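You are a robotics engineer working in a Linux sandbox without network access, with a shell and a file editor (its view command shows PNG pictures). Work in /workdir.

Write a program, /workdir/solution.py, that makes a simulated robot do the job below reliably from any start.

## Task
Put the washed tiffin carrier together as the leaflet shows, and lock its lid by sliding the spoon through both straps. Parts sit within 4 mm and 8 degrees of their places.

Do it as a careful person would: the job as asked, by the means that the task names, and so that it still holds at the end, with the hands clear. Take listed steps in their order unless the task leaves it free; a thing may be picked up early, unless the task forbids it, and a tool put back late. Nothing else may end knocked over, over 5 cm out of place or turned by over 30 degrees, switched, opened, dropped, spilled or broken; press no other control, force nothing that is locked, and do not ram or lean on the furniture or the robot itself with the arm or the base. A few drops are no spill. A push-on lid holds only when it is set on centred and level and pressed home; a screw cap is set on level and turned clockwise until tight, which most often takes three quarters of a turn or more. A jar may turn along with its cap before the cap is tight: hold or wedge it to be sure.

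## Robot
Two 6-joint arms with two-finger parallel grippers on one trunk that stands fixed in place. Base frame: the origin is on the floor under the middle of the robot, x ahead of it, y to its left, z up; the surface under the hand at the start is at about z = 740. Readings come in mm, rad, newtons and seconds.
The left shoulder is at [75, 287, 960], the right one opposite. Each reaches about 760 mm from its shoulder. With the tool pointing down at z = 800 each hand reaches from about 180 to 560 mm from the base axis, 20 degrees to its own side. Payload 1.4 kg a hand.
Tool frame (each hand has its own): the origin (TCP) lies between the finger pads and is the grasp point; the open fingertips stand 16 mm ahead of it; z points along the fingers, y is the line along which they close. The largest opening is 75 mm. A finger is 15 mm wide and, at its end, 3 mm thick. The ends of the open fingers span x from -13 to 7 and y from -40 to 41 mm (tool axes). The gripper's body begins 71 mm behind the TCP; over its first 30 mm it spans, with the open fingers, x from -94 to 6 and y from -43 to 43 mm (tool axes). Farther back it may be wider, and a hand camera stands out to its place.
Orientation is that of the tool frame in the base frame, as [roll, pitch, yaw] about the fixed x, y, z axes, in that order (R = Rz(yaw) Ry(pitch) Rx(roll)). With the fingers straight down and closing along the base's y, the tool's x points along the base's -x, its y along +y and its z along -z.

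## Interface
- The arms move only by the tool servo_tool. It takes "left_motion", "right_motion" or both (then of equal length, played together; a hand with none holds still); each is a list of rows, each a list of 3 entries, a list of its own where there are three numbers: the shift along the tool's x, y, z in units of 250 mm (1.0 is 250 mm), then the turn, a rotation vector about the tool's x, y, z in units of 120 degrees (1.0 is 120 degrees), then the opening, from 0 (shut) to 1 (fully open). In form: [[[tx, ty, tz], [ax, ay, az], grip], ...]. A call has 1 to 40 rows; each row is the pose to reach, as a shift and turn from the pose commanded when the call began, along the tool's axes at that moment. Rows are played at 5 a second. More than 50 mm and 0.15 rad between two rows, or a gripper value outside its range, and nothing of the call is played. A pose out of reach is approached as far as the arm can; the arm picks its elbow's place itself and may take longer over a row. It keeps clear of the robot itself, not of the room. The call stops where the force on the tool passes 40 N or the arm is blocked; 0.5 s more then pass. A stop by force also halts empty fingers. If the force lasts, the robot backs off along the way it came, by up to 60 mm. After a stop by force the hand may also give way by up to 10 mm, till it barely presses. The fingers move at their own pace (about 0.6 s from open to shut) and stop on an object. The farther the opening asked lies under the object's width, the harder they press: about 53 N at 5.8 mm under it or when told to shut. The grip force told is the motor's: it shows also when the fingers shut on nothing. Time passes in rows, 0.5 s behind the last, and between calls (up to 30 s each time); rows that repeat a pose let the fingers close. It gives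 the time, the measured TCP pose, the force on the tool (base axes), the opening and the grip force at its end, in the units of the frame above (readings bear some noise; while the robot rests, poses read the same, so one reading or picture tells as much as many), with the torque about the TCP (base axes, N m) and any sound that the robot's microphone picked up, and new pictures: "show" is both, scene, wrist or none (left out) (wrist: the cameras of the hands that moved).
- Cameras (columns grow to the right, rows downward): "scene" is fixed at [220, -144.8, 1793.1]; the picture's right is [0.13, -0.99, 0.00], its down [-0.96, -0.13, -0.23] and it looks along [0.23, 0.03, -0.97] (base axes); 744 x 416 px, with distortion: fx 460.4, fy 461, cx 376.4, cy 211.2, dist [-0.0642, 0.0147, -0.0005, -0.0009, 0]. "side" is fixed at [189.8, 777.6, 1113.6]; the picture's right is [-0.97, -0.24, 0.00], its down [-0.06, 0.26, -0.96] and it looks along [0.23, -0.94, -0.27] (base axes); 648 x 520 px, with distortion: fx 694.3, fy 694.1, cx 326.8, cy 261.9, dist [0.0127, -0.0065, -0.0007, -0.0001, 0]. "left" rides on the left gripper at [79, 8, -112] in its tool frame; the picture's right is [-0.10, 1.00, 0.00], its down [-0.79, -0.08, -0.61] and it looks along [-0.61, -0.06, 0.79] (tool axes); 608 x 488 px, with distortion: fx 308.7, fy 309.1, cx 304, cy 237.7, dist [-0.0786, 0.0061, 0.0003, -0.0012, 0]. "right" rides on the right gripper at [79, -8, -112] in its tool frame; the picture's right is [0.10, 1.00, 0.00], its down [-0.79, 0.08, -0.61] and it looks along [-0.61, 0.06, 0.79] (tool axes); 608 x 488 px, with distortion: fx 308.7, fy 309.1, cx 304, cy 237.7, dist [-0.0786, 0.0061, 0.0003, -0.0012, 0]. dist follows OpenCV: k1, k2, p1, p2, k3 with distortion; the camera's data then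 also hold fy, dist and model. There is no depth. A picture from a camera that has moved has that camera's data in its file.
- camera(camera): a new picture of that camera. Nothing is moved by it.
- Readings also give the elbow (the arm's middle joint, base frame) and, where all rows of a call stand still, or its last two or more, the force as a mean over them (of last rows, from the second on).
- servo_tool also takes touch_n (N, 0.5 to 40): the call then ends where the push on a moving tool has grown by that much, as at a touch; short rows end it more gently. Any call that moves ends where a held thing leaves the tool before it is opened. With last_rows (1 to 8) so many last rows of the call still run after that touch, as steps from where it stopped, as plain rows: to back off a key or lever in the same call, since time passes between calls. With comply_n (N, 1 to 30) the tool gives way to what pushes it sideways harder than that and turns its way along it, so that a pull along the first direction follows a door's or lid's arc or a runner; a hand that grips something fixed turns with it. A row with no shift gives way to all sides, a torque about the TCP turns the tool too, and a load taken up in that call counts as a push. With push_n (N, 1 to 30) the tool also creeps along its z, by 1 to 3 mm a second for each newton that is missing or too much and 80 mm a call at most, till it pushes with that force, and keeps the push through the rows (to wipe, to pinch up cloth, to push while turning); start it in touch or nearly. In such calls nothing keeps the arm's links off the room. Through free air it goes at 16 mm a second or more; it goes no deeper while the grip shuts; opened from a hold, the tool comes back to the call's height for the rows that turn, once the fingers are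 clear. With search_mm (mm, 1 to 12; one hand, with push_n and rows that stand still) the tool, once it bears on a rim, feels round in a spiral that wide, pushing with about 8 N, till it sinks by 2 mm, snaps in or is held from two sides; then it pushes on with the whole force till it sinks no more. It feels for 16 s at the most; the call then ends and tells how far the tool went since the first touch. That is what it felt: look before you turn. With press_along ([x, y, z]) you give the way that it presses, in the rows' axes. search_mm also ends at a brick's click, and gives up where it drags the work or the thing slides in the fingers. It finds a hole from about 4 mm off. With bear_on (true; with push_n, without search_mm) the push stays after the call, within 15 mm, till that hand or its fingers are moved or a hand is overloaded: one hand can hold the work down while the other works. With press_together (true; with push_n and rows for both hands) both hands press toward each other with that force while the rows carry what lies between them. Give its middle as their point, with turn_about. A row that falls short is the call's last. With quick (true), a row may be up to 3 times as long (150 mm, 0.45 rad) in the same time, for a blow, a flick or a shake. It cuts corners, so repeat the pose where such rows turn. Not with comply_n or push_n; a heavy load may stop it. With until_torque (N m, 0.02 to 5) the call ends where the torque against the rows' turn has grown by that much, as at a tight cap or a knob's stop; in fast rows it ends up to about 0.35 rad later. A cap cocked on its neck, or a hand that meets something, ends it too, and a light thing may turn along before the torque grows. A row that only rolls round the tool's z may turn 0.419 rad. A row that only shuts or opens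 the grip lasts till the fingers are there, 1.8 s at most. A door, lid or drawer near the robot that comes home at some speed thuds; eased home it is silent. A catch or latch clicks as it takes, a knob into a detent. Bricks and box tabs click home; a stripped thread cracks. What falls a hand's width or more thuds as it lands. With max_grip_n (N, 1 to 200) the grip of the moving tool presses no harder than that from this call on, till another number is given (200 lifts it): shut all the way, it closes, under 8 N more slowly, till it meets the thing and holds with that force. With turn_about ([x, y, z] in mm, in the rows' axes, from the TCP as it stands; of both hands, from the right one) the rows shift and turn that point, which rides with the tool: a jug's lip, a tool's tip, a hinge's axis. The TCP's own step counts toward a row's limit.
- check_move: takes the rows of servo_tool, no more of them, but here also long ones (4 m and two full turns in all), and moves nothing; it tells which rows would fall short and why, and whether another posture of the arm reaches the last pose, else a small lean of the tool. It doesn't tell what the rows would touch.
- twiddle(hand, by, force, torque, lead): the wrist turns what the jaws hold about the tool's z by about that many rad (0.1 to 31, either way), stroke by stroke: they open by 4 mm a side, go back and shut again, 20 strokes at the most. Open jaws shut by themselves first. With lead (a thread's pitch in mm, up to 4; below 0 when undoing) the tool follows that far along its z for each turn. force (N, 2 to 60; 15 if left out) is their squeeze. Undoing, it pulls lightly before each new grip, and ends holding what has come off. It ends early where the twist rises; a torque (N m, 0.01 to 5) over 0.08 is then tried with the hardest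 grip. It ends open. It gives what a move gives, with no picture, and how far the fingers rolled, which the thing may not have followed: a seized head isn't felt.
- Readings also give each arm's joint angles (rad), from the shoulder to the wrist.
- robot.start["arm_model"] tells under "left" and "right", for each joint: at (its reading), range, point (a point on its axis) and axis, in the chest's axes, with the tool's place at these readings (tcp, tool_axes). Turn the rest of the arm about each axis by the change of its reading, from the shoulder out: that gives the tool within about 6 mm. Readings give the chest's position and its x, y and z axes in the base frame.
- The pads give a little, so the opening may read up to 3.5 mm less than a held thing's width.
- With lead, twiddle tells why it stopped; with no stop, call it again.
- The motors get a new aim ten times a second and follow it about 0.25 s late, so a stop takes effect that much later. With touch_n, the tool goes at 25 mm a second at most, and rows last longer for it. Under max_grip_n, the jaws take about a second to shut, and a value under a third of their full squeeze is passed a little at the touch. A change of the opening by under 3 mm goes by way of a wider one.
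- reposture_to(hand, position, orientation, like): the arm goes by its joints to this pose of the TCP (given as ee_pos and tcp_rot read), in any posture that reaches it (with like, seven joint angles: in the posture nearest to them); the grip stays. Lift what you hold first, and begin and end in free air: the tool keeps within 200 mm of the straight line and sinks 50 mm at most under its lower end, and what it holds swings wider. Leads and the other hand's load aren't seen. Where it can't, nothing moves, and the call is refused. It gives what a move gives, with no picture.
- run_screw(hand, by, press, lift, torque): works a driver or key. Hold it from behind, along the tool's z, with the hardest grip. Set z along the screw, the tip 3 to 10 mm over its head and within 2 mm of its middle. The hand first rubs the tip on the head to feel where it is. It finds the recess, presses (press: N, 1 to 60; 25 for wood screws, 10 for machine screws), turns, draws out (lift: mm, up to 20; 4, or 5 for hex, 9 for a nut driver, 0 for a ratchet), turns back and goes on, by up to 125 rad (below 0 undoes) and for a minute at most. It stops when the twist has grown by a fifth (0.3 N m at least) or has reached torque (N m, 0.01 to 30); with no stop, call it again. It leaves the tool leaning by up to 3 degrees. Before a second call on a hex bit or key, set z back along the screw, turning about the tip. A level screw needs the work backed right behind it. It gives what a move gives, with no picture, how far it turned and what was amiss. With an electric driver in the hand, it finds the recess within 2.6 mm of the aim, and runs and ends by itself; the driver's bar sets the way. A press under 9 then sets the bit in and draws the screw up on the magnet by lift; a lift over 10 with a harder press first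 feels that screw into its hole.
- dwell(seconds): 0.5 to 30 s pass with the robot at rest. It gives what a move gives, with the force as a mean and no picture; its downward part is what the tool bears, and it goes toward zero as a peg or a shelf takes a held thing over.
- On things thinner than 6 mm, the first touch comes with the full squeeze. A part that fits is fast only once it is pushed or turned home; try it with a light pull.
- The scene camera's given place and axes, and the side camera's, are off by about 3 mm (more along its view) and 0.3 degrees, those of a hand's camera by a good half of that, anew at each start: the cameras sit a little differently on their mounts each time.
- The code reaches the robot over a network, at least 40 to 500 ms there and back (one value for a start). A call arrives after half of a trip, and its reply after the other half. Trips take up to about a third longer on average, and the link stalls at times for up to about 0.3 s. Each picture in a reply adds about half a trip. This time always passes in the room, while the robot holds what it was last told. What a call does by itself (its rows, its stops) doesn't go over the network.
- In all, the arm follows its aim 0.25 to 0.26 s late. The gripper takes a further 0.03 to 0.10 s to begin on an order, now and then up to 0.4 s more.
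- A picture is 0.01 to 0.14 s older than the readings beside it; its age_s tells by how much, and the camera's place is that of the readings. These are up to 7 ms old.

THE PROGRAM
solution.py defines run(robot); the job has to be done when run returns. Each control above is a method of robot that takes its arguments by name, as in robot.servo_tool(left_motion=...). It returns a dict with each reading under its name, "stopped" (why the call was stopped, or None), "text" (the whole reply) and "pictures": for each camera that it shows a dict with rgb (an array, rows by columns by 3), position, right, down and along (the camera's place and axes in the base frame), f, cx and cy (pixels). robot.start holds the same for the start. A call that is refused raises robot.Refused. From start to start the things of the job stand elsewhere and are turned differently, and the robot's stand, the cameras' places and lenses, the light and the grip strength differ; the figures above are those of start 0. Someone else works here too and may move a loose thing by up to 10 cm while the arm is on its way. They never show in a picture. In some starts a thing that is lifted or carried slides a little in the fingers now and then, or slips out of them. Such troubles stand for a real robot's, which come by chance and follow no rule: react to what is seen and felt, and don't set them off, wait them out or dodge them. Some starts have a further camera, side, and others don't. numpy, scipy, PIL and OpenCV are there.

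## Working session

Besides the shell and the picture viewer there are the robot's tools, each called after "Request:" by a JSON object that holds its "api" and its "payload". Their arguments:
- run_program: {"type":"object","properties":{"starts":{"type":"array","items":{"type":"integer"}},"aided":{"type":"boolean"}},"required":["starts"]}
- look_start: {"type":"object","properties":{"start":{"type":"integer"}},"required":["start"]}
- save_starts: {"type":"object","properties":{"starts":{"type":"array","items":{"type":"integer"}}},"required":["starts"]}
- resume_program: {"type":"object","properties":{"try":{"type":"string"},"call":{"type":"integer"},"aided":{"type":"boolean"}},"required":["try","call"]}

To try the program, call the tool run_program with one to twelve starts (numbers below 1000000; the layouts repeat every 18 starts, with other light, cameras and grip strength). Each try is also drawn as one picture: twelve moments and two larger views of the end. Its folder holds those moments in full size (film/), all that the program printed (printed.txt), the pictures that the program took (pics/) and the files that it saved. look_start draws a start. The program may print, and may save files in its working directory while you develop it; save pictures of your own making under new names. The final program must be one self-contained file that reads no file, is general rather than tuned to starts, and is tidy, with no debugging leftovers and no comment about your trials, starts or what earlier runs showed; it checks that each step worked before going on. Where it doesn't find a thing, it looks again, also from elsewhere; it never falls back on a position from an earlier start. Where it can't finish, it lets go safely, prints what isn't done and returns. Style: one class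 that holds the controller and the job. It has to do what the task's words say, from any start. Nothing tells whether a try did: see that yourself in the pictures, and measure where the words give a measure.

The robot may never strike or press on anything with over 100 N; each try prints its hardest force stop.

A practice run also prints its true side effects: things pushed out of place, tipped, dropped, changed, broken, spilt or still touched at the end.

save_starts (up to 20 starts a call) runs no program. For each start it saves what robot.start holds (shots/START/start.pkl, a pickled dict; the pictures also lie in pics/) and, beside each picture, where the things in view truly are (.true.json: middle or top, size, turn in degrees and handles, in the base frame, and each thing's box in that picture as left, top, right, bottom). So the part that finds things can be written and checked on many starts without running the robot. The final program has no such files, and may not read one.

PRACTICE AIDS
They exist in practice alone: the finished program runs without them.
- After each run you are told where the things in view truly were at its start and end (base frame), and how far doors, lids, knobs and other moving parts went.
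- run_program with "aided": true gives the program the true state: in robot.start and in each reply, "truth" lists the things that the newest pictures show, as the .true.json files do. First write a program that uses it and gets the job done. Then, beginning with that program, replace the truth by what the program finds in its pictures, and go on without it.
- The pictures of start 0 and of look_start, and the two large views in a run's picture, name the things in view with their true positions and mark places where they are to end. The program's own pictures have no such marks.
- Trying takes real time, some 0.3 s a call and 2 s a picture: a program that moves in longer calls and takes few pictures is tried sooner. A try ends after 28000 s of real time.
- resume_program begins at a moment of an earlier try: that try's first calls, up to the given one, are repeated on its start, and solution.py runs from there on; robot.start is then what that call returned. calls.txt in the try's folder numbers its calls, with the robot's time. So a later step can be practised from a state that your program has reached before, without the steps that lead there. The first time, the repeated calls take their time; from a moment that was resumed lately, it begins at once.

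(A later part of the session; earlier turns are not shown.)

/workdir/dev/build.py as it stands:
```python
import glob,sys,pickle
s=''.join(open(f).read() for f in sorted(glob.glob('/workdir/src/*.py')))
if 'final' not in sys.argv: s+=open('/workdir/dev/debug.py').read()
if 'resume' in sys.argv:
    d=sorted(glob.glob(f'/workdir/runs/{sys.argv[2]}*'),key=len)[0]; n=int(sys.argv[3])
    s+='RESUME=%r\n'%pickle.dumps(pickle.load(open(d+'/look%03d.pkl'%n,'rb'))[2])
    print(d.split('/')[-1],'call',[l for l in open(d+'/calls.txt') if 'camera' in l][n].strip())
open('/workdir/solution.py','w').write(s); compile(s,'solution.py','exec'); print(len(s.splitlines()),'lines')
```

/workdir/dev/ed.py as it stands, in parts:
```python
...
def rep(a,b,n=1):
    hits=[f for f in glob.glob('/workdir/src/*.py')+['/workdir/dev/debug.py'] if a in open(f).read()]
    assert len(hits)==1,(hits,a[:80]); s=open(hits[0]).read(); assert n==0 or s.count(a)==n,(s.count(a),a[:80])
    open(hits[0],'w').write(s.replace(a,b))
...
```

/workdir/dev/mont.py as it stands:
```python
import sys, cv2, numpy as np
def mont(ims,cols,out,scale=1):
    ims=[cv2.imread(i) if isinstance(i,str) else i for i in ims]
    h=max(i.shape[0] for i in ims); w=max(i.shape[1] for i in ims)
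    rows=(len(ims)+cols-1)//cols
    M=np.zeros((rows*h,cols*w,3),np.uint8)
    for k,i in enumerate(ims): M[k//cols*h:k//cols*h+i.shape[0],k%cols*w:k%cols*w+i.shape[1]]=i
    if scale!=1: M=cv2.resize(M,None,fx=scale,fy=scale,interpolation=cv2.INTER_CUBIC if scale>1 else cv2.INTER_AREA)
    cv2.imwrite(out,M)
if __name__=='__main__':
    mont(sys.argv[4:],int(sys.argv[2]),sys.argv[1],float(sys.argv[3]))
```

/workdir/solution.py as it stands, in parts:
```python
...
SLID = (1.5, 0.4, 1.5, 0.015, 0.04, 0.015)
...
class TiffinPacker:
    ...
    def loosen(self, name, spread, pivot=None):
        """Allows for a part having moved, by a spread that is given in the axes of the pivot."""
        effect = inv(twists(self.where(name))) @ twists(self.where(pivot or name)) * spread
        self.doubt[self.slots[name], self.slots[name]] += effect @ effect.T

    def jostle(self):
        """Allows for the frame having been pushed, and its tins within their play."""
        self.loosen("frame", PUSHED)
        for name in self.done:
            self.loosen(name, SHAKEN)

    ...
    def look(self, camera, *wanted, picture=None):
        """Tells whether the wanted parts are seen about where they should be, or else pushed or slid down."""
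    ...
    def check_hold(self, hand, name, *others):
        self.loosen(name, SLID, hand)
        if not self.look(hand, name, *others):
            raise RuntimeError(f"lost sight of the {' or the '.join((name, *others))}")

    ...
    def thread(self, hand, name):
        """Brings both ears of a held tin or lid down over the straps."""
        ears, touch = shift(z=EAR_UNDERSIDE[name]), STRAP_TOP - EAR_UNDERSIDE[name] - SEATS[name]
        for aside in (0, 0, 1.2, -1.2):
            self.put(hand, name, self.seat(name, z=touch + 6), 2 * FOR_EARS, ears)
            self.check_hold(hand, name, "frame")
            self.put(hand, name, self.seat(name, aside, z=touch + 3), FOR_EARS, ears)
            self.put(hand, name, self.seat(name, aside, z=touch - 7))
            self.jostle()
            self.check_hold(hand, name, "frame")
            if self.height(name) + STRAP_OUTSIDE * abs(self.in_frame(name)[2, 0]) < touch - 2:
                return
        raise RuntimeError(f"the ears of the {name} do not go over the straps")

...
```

```bash
cd /workdir && sed -n 278,378p runs/048_start302/log.txt | cut -c1-210; python3 dev/rl.py 048_start302 84,86,90,94 None 1
```

```text
  fit#81 scene OK fra:220/80/81 spo:35/85/86
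  fit#82 right OK spo:64/78/73
  settle [1.8 1.1 2.2][-0.3 0.2 0.3]
  settle [0.6 1.1 1.8][-0.1 0.0 -0.1] x3 [1.0 0.2 0.6][0.3 0.3 0.0]
  grip right 0 -> 30.8 60.5
  fit#83 right OK spo:51/70/62
     spoon hold [106.5 0.8 6.5] lean 0.4 rel [78.0 -102.3 -86.1][-0.3 0.2 -1.9] frame [426.2 -18.8 740.0] TRUE [78.0 -101.3 -86.5] yaw -2 tilt 0
 plan spoon 0.0 right [107 1 7] tilt 30 [426 -19 880] 0.0s
 > slide right spoon c344 t710
  fit#84 right OK spo:51/59/52
     spoon hold [105.6 0.6 6.3] lean 0.8 rel [169.4 0.5 21.1][0.7 0.4 0.1] frame [425.9 -17.5 740.0] TRUE [166.0 1.0 19.5] yaw 0 tilt 1
  fit#84 right OK spo:52/58/52
     spoon hold [103.5 0.4 5.2] lean 1.0 rel [171.6 0.5 21.3][1.0 -0.1 0.2] frame [425.9 -17.6 740.0] TRUE [166.0 1.0 19.5] yaw 0 tilt 1
  fit#84 right OK spo?52/57/51
     spoon hold [102.3 0.4 4.6] lean 1.1 rel [172.7 0.6 21.3][1.0 -0.4 0.2] frame [425.9 -17.6 740.0] TRUE [166.0 1.0 19.5] yaw 0 tilt 1
  fit#84 right OK spo:52/58/51
     spoon hold [105.1 0.7 6.1] lean 1.1 rel [169.9 0.6 21.3][1.0 0.5 0.0] frame [425.9 -17.5 740.0] TRUE [166.0 1.0 19.5] yaw 0 tilt 1
  fit#84 right OK spo:48/54/42
     spoon hold [113.3 0.9 11.3] lean 3.8 rel [161.4 0.1 22.5][0.9 3.7 0.0] frame [425.8 -17.5 740.0] TRUE [166.0 1.0 19.5] yaw 0 tilt 1
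  fit#84 right FAIL fra?76/45/45 spo?58/30/26
  fit#84 right FAIL fra?83/43/42 spo?60/29/25
  fit#85 left OK fra:140/79/81 spo:47/77/72
     spoon hold [108.0 0.9 6.1] lean 3.5 rel [166.1 0.5 19.7][3.5 -0.4 0.2] frame [425.8 -18.6 740.0] TRUE [166.0 1.0 19.5] yaw 0 tilt 1
  settle [-0.1 1.1 0.5][-0.2 -0.1 -0.4]
  fit#86 right OK spo:48/59/50
     spoon hold [106.9 0.9 7.1] lean 0.5 rel [161.4 1.0 2.5][-0.2 0.4 -0.3] frame [424.9 -16.7 740.0] TRUE [160.0 1.0 2.5] yaw 0 tilt 2
  fit#86 right OK spo:49/60/52
     spoon hold [103.2 0.6 5.0] lean 1.8 rel [165.2 1.0 3.8][-1.8 -0.0 -0.4] frame [424.9 -16.7 740.0] TRUE [160.0 1.0 2.5] yaw 0 tilt 2
  fit#86 right OK spo:50/62/56
     spoon hold [101.8 0.5 4.3] lean 2.4 rel [166.6 1.1 4.2][-2.4 -0.2 -0.4] frame [424.9 -16.6 740.0] TRUE [160.0 1.0 2.5] yaw 0 tilt 2
  fit#86 right OK spo:48/60/52
     spoon hold [106.6 0.8 7.0] lean 0.5 rel [161.8 0.9 2.4][-0.2 0.4 -0.4] frame [424.9 -16.6 740.1] TRUE [160.0 1.0 2.5] yaw 0 tilt 2
  fit#86 right OK spo:48/52/42
     spoon hold [117.2 1.1 14.3] lean 6.6 rel [150.1 1.5 7.7][-1.5 6.4 -0.9] frame [425.0 -16.9 740.0] TRUE [160.0 1.0 2.5] yaw 0 tilt 2
  fit#86 right FAIL spo?56/30/25
  fit#86 right FAIL spo?61/21/19
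  fit#87 left OK fra:140/80/81 spo:56/78/72
     spoon hold [107.4 1.0 6.4] lean 0.9 rel [159.6 1.2 2.4][0.9 -0.1 -0.2] frame [425.4 -18.1 740.0] TRUE [160.0 1.0 2.5] yaw 0 tilt 2
  settle [0.9 0.5 0.2][0.3 -0.2 0.1]
  settle [13.9 0.5 0.2][0.3 -0.2 0.1] x1 [-0.3 1.0 1.4][-0.1 0.1 -0.0]
  fit#88 right OK spo?43/58/43
     spoon hold [107.0 1.0 6.9] lean 1.4 rel [139.7 1.5 5.0][-0.5 1.2 -0.4] frame [424.9 -16.9 740.0] TRUE [139.0 1.0 2.5] yaw 0 tilt 3
  fit#88 right OK spo:45/56/38
     spoon hold [105.7 0.8 6.4] lean 2.4 rel [141.1 1.5 5.5][-2.0 1.2 -0.4] frame [424.9 -16.8 740.0] TRUE [139.0 1.0 2.5] yaw 0 tilt 3
  fit#88 right OK spo?46/60/48
     spoon hold [103.9 0.6 5.5] lean 2.9 rel [142.9 1.5 5.6][-2.7 0.8 -0.2] frame [424.9 -16.8 740.0] TRUE [139.0 1.0 2.5] yaw 0 tilt 3
  fit#88 right OK spo?46/51/32
     spoon hold [110.4 1.1 9.4] lean 4.4 rel [136.2 1.8 7.0][-2.6 3.5 -0.7] frame [425.0 -16.8 740.0] TRUE [139.0 1.0 2.5] yaw 0 tilt 3
  fit#88 right OK spo:49/49/44
     spoon hold [117.9 1.3 15.3] lean 7.5 rel [128.2 2.0 9.2][-1.8 7.2 -0.8] frame [424.9 -16.7 740.0] TRUE [139.0 1.0 2.5] yaw 0 tilt 3
  fit#88 right FAIL spo?54/24/15
  fit#88 right FAIL fra?99/43/42 spo?57/15/19
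  fit#89 left OK fra:139/79/81 spo:52/78/68
     spoon hold [107.0 1.1 6.6] lean 0.1 rel [139.0 1.3 3.1][0.2 -0.0 -0.2] frame [425.2 -17.8 740.0] TRUE [139.0 1.0 2.5] yaw 0 tilt 3
  settle [0.1 -0.6 1.6][0.1 0.2 0.0] x1 [1.4 0.1 0.2][0.1 -0.2 0.0]
  fit#90 right OK spo?36/50/49
     spoon hold [106.4 1.0 6.9] lean 0.2 rel [32.8 -0.4 2.7][0.1 0.0 0.1] frame [426.1 -18.6 740.0] TRUE [33.0 -0.0 2.5] yaw 0 tilt 4
  fit#90 right OK spo?36/52/51
     spoon hold [103.5 0.6 5.2] lean 1.5 rel [35.9 -0.2 3.7][-1.5 -0.3 0.1] frame [426.1 -18.5 740.0] TRUE [33.0 -0.0 2.5] yaw 0 tilt 4
  fit#90 right OK spo?36/52/51
     spoon hold [102.2 0.4 4.6] lean 2.3 rel [37.1 -0.1 4.2][-2.3 -0.5 0.1] frame [426.1 -18.6 740.0] TRUE [33.0 -0.0 2.5] yaw 0 tilt 4
  fit#90 right OK spo?34/48/43
     spoon hold [108.9 0.8 8.3] lean 2.1 rel [30.3 -0.5 3.9][-1.5 1.4 0.1] frame [426.1 -18.5 740.0] TRUE [33.0 -0.0 2.5] yaw 0 tilt 4
  fit#90 right FAIL spo?37/13/15
  fit#90 right FAIL spo?36/13/15
  fit#90 right FAIL spo?30/14/15
  fit#91 left OK fra:129/80/81 spo:48/71/74
     spoon hold [106.7 1.0 7.0] lean 0.5 rel [32.5 -0.1 2.6][0.5 -0.0 0.1] frame [425.8 -18.4 740.1] TRUE [33.0 -0.0 2.5] yaw 0 tilt 4
  settle [1.0 0.9 0.9][-0.1 -0.0 -0.1] x1 [1.3 0.7 0.1][0.0 -0.2 -0.0]
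  settle [14.3 0.7 0.1][0.0 -0.2 -0.0] x1 [0.0 -0.9 0.8][-0.2 -0.1 -0.4]
  fit#92 right FAIL spo?34/44/39
  fit#92 right OK spo?32/46/39
     spoon hold [107.1 1.0 6.8] lean 1.5 rel [11.2 -0.0 5.8][0.6 1.2 -0.8] frame [424.7 -18.2 740.0] TRUE [13.0 -0.6 3.5] yaw -1 tilt 4
  fit#92 right OK spo?30/43/32
     spoon hold [107.1 1.1 6.7] lean 2.5 rel [11.2 -0.1 6.7][-1.8 1.7 -0.9] frame [424.7 -18.2 740.0] TRUE [13.0 -0.6 3.5] yaw -1 tilt 4
  fit#92 right OK spo?30/45/37
     spoon hold [110.9 1.5 9.0] lean 3.3 rel [7.3 0.0 7.0][-1.1 2.9 -1.1] frame [424.7 -18.1 740.0] TRUE [13.0 -0.6 3.5] yaw -1 tilt 4
  fit#92 right FAIL spo?18/12/12
  fit#92 right FAIL spo?29/14/14
  fit#92 right FAIL spo?31/11/11
  fit#93 left OK fra:125/78/80 spo:45/68/66
     spoon hold [105.2 1.0 6.7] lean 1.0 rel [13.4 -0.4 3.1][1.0 -0.3 -0.5] frame [425.3 -18.2 740.0] TRUE [13.0 -0.6 3.5] yaw -1 tilt 4
  settle [0.6 1.4 0.1][0.1 0.1 -0.3]
  fit#94 right OK spo?30/45/34
     spoon hold [105.6 0.8 6.3] lean 0.8 rel [-0.2 0.7 2.5][-0.5 0.5 -0.1] frame [426.1 -18.5 740.0] TRUE [-1.0 0.0 1.5] yaw 0 tilt 5
  fit#94 right OK spo?28/45/30
     spoon hold [104.9 0.4 5.4] lean 2.2 rel [0.4 1.3 5.9][-0.8 1.9 -0.3] frame [426.1 -18.6 740.0] TRUE [-1.0 0.0 1.5] yaw 0 tilt 5
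  fit#94 right OK spo?28/48/33
     spoon hold [103.8 0.9 5.2] lean 3.2 rel [1.5 0.8 3.6][-3.2 0.5 -0.4] frame [426.1 -18.6 740.0] TRUE [-1.0 0.0 1.5] yaw 0 tilt 5
  fit#94 right FAIL spo?27/42/24
  fit#94 right FAIL spo?19/13/13
  fit#94 right FAIL spo?20/12/12
  fit#94 right FAIL spo?30/17/17
  fit#95 left OK fra:125/76/79 spo:44/63/68
     spoon hold [106.6 0.8 7.3] lean 1.0 rel [-1.2 0.5 1.2][-0.9 0.3 -0.0] frame [425.8 -18.3 740.0] TRUE [-1.0 0.0 1.5] yaw 0 tilt 5
 grip right 52 -> 51.6 0.0
 fit#96 left OK spo:73/69/73
    spoon rel [-1.5 -0.0 0.6][0.3 0.2 0.4] frame [425.8 -18.0 740.0] TRUE [-1.0 0.0 0.5] yaw 0 tilt 0
 fit#97 right OK spo:39/65/63
    spoon rel [-1.6 0.2 0.5][0.2 0.1 -0.0] frame [425.7 -17.9 740.0] TRUE [-1.0 0.0 0.5] yaw 0 tilt 0
END t 805.8 cpu 68 pics 98 ['green', 'rack', 'yellow', 'divider', 'red', 'cup', 'lid', 'spoon']
```

View /workdir/v/a.png

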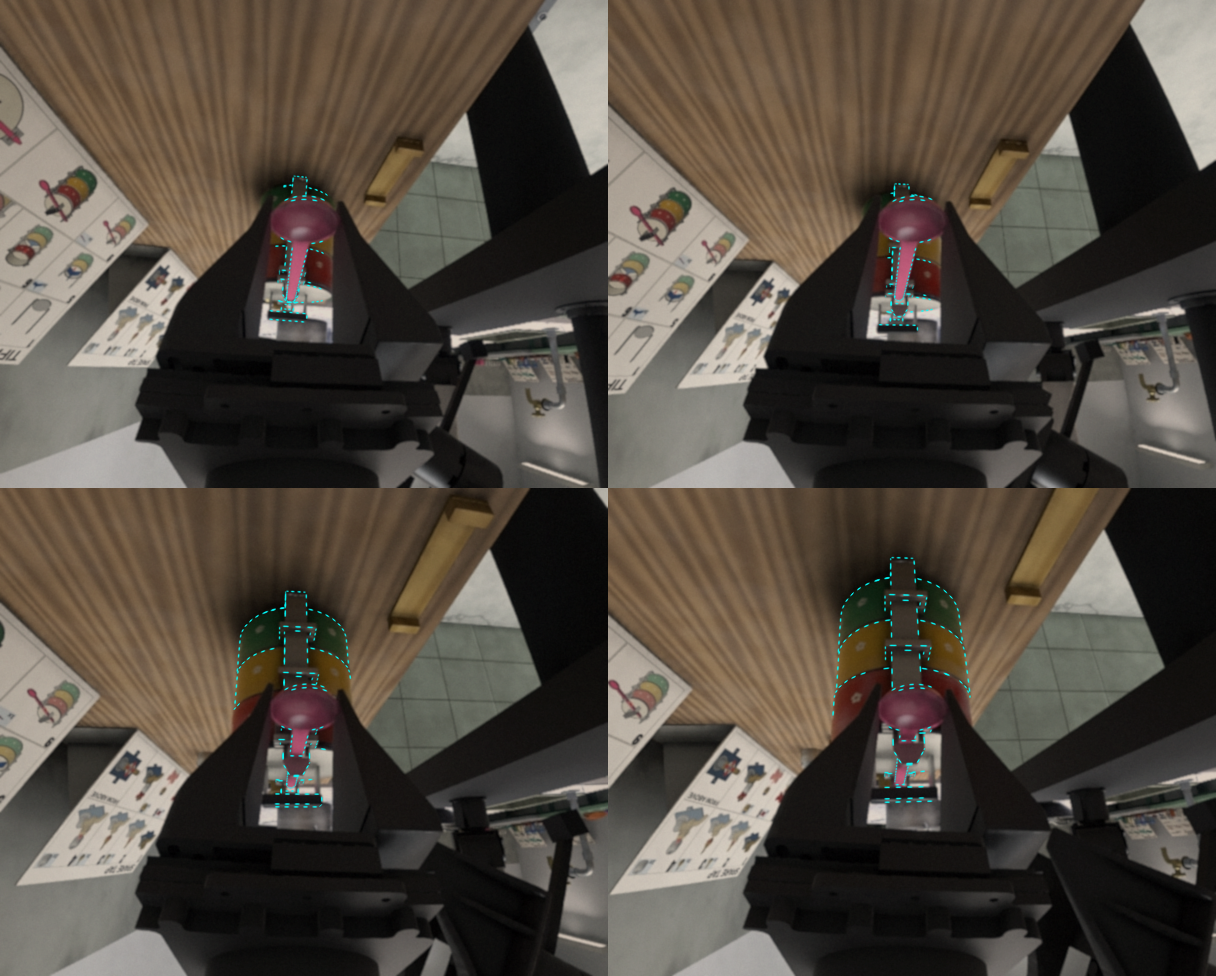

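```bash
cd /workdir && cat src/d1_vision.py | sed -n 1,166p; grep -n "SEEN\b.*=\|SURE.*=" src/*.py
```

```text
# ---------------------------------------------------------------- edges in pictures

STEP = 0.5  # px between the samples of a profile across an edge
# Support for a part: too little for it to be there, enough where it is expected, enough anywhere, beyond doubt.
GONE, SEEN, LIKELY, SURE = 0.33, 0.46, 0.6, 0.74


def camera_pose(picture):
    axes = np.array([picture["right"], picture["down"], picture["along"]], float).T
    return pose(picture["position"], Rotation.from_matrix(axes).as_matrix())


def project(picture, points):
    """Pixels of points given in the camera's axes; those out of its sight land far outside."""
    depth = np.maximum(points[..., 2], 1e-3)
    x, y = np.clip(points[..., 0] / depth, -3, 3), np.clip(points[..., 1] / depth, -3, 3)
    k1, k2, p1, p2, k3 = picture.get("dist", np.zeros(5))
    r2 = np.minimum(x * x + y * y, 2.5)
    radial = 1 + r2 * (k1 + r2 * (k2 + r2 * k3))
    u = x * radial + 2 * p1 * x * y + p2 * (r2 + 2 * x * x)
    v = y * radial + p1 * (r2 + 2 * y * y) + 2 * p2 * x * y
    return np.stack([picture["f"] * u + picture["cx"], picture.get("fy", picture["f"]) * v + picture["cy"]], -1)


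def in_picture(picture, pixels, margin=3):
    rows, columns = picture["rgb"].shape[:2]
    return ((pixels > margin) & (pixels < (columns - 1 - margin, rows - 1 - margin))).all(-1)


def sample(image, pixels):
    flat = pixels.reshape(-1, 2).astype(np.float32)
    sheet = np.pad(flat, ((0, 256 - len(flat) % 256), (0, 0))).reshape(-1, 256, 2)
    values = cv2.remap(image, sheet, None, cv2.INTER_LINEAR, borderMode=cv2.BORDER_REPLICATE)
    return values.reshape(sheet.size // 2, -1)[:len(flat)].reshape(pixels.shape[:-1] + image.shape[2:])


def cast(bodies, rays):
    """Depth, paint, normal and body that each ray (z = 1) meets first; bodies are (mesh, pose in the camera)."""
    depth, paint = np.full(len(rays), 1e5), np.full(len(rays), ANY)
    normal, owner = np.zeros((len(rays), 3)), np.full(len(rays), -1)
    for k, (shape, where) in enumerate(bodies):
        faces, normals = carry(where, shape.faces), shape.normals @ where[:3, :3].T
        offsets = (faces[:, 0] * normals).sum(1)
        front = (offsets < 0) & (faces[..., 2].max(1) > 5)
        if not front.any():
            continue
        faces, normals, offsets = faces[front], normals[front], offsets[front]
        flat = (faces[..., :2] / np.maximum(faces[..., 2:], 1)).reshape(-1, 2)
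        near = np.flatnonzero(((rays[:, :2] > flat.min(0)) & (rays[:, :2] < flat.max(0))).all(1))
        walls = np.cross(faces, np.roll(faces, 1, 1)).astype(np.float32)
        some = rays[near].astype(np.float32)
        inside = np.logical_and.reduce([some @ walls[:, i].T >= -1e-3 for i in range(4)])
        ray, face = np.nonzero(inside)
        ray = near[ray]
        hit = offsets[face] / np.minimum((rays[ray] * normals[face]).sum(1), -1e-9)
        np.minimum.at(depth, ray, hit)
        ray, face = ray[hit <= depth[ray]], face[hit <= depth[ray]]
        paint[ray], normal[ray], owner[ray] = shape.paints[front][face], normals[face], k
    return depth, paint, normal, owner


def visible_edges(picture, bodies, screens=()):
    """The pieces of the bodies' edges that the picture should show, with the paint on either side."""
    ends, owner, radius = [], [], []
    for k, (shape, where) in enumerate(bodies):
        front = ((inv(where)[:3, 3] - shape.faces[:, 0]) * shape.normals).sum(1) > 0
        one, two = front[shape.first], front[shape.second]
        plain = (one & (shape.paints[shape.first] != ANY)) | (two & (shape.paints[shape.second] != ANY))
        chosen = np.flatnonzero(((one != two) | shape.sharp) & plain)
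        ends.append(carry(where, shape.edges[chosen]))
        owner.append(np.full(len(chosen), k))
        radius.append(norm(shape.edges[chosen].mean(1)[:, :2], axis=1))
    ends, owner, radius = np.concatenate(ends), np.concatenate(owner), np.concatenate(radius)
    pixels = project(picture, ends)
    keep = (in_picture(picture, pixels) & (ends[..., 2] > 25)).all(1)
    keep &= norm(pixels[:, 1] - pixels[:, 0], axis=1) > 1.2
    ends, owner, radius, pixels = ends[keep], owner[keep], radius[keep], pixels[keep]
    flat = ends / ends[..., 2:]
    across = np.cross((0, 0, 1), unit(flat[:, 1] - flat[:, 0])) / picture["f"]
    points = np.einsum("pe,nec->npc", [[0.8, 0.2], [0.2, 0.8]], ends)
    probes = np.einsum("s,nc->nsc", [-2.4, -1.2, -0.05, 0.05, 1.2, 2.4], across)
    rays = (points / points[..., 2:])[:, :, None] + probes[:, None]
    depth, paint, normal, met = (a.reshape(rays.shape[:3] + a.shape[1:])
                                 for a in cast([*bodies, *screens], rays.reshape(-1, 3)))
    behind = depth - points[..., 2:]
    free = (behind[..., 2:4].max(2) > -0.5) & (met < len(bodies)).all(2) & (met == owner[:, None, None]).any(2)
    flush = (normal[:, :, [0, 2, 3]] * normal[:, :, [2, 3, 5]]).sum(3) > 0.8
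    alike = (paint[..., 2] == paint[..., 3]) | np.isin(paint[..., 2:4], (STEEL, STRAP)).all(2)
    faint = alike & (abs(behind[..., 2:4]).max(2) < 4) & (flush[..., 1] | ~flush[..., 0] | ~flush[..., 2])
    keep = (free & ~faint).all(1)
    middle, pixels = ends[keep].mean(1), pixels[keep]
    along = pixels[:, 1] - pixels[:, 0]
    across = unit(along)[:, ::-1] * (-1, 1)
    moved = project(picture, middle[:, None] + 0.01 * np.eye(3)) - project(picture, middle)[:, None]
    return SimpleNamespace(middle=middle, pixels=pixels, along=along, across=across, owner=owner[keep],
                           pull=np.einsum("nkc,nc->nk", moved, across) / 0.01, paints=paint[keep, 0][:, [1, 4]],
                           radius=radius[keep])


def colour_features(rgb):
    logs = np.log(rgb + 12.0)
    return np.stack([logs[..., 0] - logs[..., 1], logs[..., 2] - logs[..., 1], np.minimum(logs.max(-1), 5.4)], -1)


def edge_candidates(picture, edges, reach):
    """For each piece, the offsets and merits of the edges that are seen across it."""
    offsets = np.arange(-reach - 2, reach + 2.1, STEP)
    points = edges.pixels[:, :1] + np.linspace(0.1, 0.9, 7)[:, None] * edges.along[:, None]
    pixels = points[:, :, None] + offsets[:, None] * edges.across[:, None, None]
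    profile = sample(picture["rgb"], pixels).mean(1)
    slope = norm(ndimage.gaussian_filter1d(profile, 1.0, axis=1, order=1), axis=2) / STEP
    before, after = np.roll(slope, 1, 1), np.roll(slope, -1, 1)
    peak = (slope > before) & (slope >= after) & (abs(offsets) <= reach) & in_picture(picture, pixels[:, 3], 1)
    place = offsets + STEP * 0.5 * (after - before) / np.maximum(2 * slope - before - after, 1e-6)
    contrast = slope / (profile.mean(2) + 40)
    merit = peak * contrast ** 2 / (contrast ** 2 + 0.09 ** 2)
    merit *= np.minimum(1, 2.5 * slope / (ndimage.maximum_filter1d(slope, 11, axis=1) + 1e-6)) ** 2
    features = colour_features(profile)
    for side, roll in ((0, 3), (1, -3)):
        merit *= 0.15 + 0.85 * np.roll(paint_match(features, edges.paints[:, side, None]), roll, 1)
    best = np.argsort(-merit, axis=1)[:, :3 + reach // 6]
    merit = np.take_along_axis(merit, best, 1)
    return np.where(merit > 0, np.take_along_axis(place, best, 1), 0), merit


def paint_match(features, paints):
    """How well colours suit paints, from 0 to 1."""
    off = features - PAINT_MEAN[paints]
    return 1 / (1 + (np.einsum("...i,...ij->...j", off, PAINT_WEIGHT[paints]) ** 2).sum(-1) ** 2 / 64)


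def match_edges(design, offsets, merits, weights, origin, tries, widths):
    """The most likely z, a standard normal, where design @ (z - origin) should equal one offset of each row."""
    strength, axes = np.linalg.eigh(design.T @ design)
    axes = axes.T[::-1][:max(1, (strength > 0.04).sum())]
    small = (design @ axes.T).astype(np.float32)
    aims = (offsets + (design @ origin)[:, None]).astype(np.float32)
    merits, weights = merits.astype(np.float32), weights.astype(np.float32)
    guess = np.random.default_rng(len(design)).standard_normal((tries, len(axes))).astype(np.float32)
    guess[:, 8:] *= 0.5
    guess[0] = axes @ origin
    for width in widths:
        for _ in range(5):
            miss = aims - (guess @ small.T)[..., None]
            share = merits * np.exp(np.maximum(-0.5 * (miss / width) ** 2, -30))
            total = share.sum(2) + 0.12
            trust = weights * (1 - 0.12 / total)
            stiffness = (small.T * trust.mean(0)) @ small / width ** 2 + np.eye(len(axes))
            force = (weights * (share * miss).sum(2) / total) @ small / width ** 2 - guess
            score = np.log(total) @ weights - 0.5 * (guess ** 2).sum(1)
            guess = guess + (force @ inv(stiffness)).astype(np.float32)
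        order = np.argsort(-score)
        guess, trust = guess[order], trust[order]
        seen = guess[:80] @ small.T
        twin = np.triu(abs(seen[:, None] - seen).max(2) < 0.4 * width, 1).any(0)
        guess = guess[:80][~twin][:max(4, len(guess) // 3)]
    return guess[0] @ axes, trust[0] / weights


def support(trust, radius, stands_free):
    """The share of a part's edges that were met; its ears, straps, knob or bowl have to be met as well."""
    bands = [(radius > 57, 0.11), (radius > 85, 0.2), ((radius < 30) & stands_free, 0.2)]
    shares = [trust[band].mean() + grace for band, grace in bands if band.sum() >= 6]
    return min([trust.mean(), *shares]) if len(trust) >= 10 else 0


src/d1_vision.py:5:GONE, SEEN, LIKELY, SURE = 0.33, 0.46, 0.6, 0.74
```

```bash
cd /workdir && cat dev/rl.py | head -50; python3 dev/rl.py 048_start302 83,86,90,94 240,170,370,340 4
```

```text
# replay looks: python3 dev/rl.py RUN n[,n..] [crop x0,y0,x1,y1] [zoom] [raw]
import sys,os,glob,pickle
os.environ['OPENBLAS_NUM_THREADS']='1'; sys.path.insert(0,'/workdir/dev')
from mont import mont
os.makedirs('/tmp/off',exist_ok=True); os.chdir('/tmp/off')
exec(''.join(open(f).read() for f in sorted(glob.glob('/workdir/src/*.py')))+open('/workdir/dev/debug.py').read())
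np.set_printoptions(suppress=True,linewidth=200,precision=2)
def load(run,n):
    c,p,st,tr=pickle.load(open(sorted(glob.glob(f'/workdir/runs/{run}*'),key=len)[0]+'/look%03d.pkl'%n,'rb')); j=object.__new__(TiffinPacker); j.gone=set(); j.alarms=[]; j.__dict__.update(st); _G.truth=tr
    return j,c,balanced(p,j.gains[c] if hasattr(j,'gains') else colour_gains(p)),tr
def overlay(j,c,p,z=1,crop=None,raw=False):
    im=cv2.resize(p["rgb"][:,:,::-1].clip(0,255).astype(np.uint8),None,fx=z,fy=z,interpolation=cv2.INTER_CUBIC)
    if not raw and j.known():
        e=j.expect(c,p,j.errors)[0]
        for a,b in e.pixels:
            a,b=a*.7+b*.3,a*.3+b*.7
            cv2.line(im,tuple(np.round(((a+.5)*z-.5)*16).astype(int)),tuple(np.round(((b+.5)*z-.5)*16).astype(int)),(255,255,0),1,cv2.LINE_AA,4)
    if crop: im=im[int(crop[1]*z):int(crop[3]*z),int(crop[0]*z):int(crop[2]*z)]
    return im
if __name__=='__main__' and len(sys.argv)>2 and sys.argv[0].endswith('rl.py'):
    A=sys.argv; crop=eval(A[3]) if len(A)>3 else None; z=float(A[4]) if len(A)>4 else 1; ims=[]
    for n in A[2].split(','):
        j,c,p,tr=load(A[1],int(n))
        if 'raw' not in A: j.fit(c,p)
        ims.append(overlay(j,c,p,z,crop,'raw' in A))
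    mont(ims,min(len(ims),max(1,1650//ims[0].shape[1])),'/workdir/v/a.png')
```

View /workdir/v/a.png

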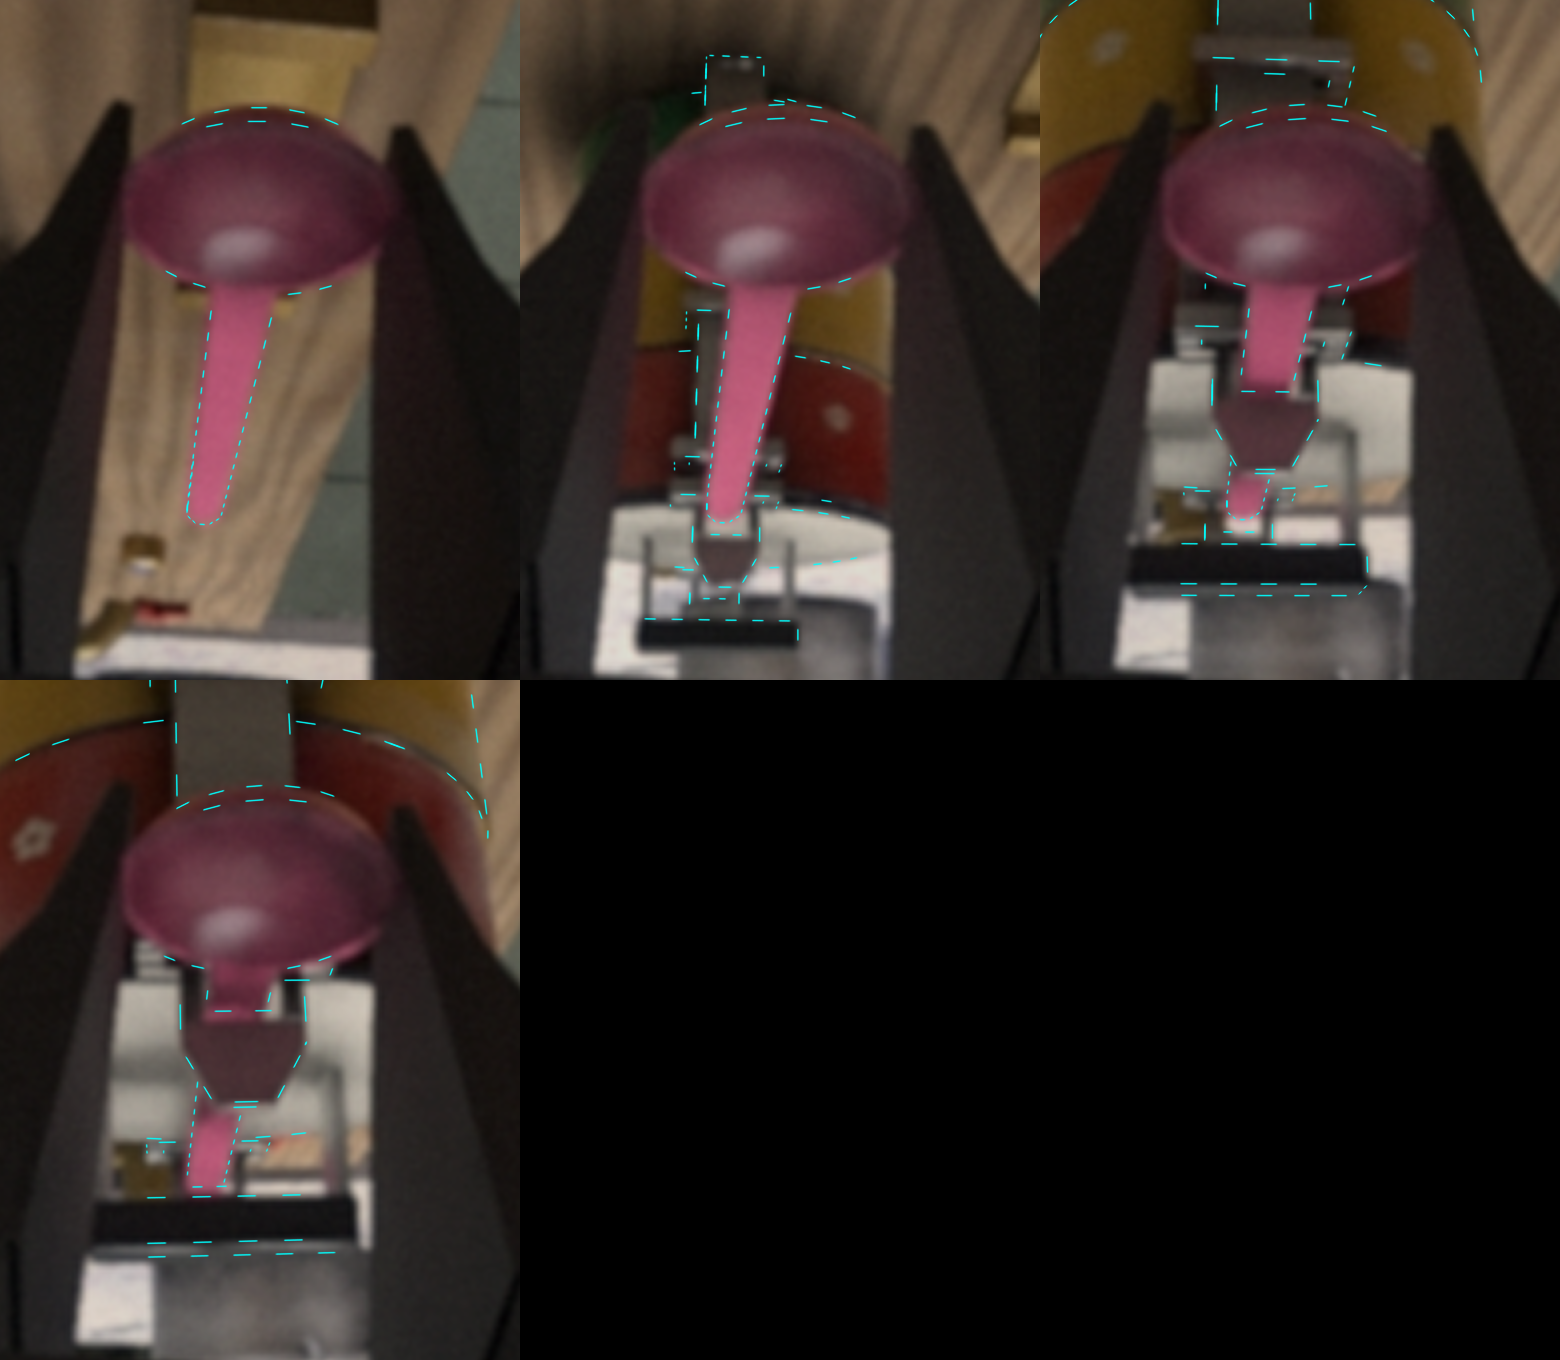

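```bash
cd /workdir && cat dev/ed.py && python3 - <<'E'
exec(open('dev/ed.py').read())
rep('''        self.jostle()
        self.check_hold(hand, "spoon")
        self.loosen("spoon", (1, 0, 1, 0, 0.02, 0))''','''        self.jostle()
        self.loosen("spoon", SLID, hand)
        self.look(hand, "spoon")
        self.loosen("spoon", (1, 0, 1, 0, 0.02, 0))''')
E
python3 dev/build.py; grep -n "def check_spoon" -A 9 solution.py
```

```text
import glob
def rep(a,b,n=1):
    hits=[f for f in glob.glob('/workdir/src/*.py')+['/workdir/dev/debug.py'] if a in open(f).read()]
    assert len(hits)==1,(hits,a[:80]); s=open(hits[0]).read(); assert n==0 or s.count(a)==n,(s.count(a),a[:80])
    open(hits[0],'w').write(s.replace(a,b))
def redef(name,new):
    """replace a function or method by name"""
    import re
    for f in glob.glob('/workdir/src/*.py'):
        s=open(f).read(); m=re.search(r'^( *)def %s\(.*\n(?:(?:\1 .*)?\n)*'%name,s,re.M)
        if m:
            open(f,'w').write(s[:m.start()]+(new.strip('\n')+('\n\n' if m.group(1) and not s[m.end():].startswith('def ') else '\n\n\n') if new else '')+s[m.end():]); return
    assert 0,name
1842 lines
1545:    def check_spoon(self, hand, helper):
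1546-        """Places the spoon by both cameras: its own hand's sees best across, the helper's in height and length."""
1547-        self.jostle()
1548-        self.loosen("spoon", SLID, hand)
1549-        self.look(hand, "spoon")
1550-        self.loosen("spoon", (1, 0, 1, 0, 0.02, 0))
1551-        if not self.look(helper, "spoon", "frame"):
1552-            raise RuntimeError("lost sight of the spoon or the frame")
1553-
1554-    def locks(self, name):
```

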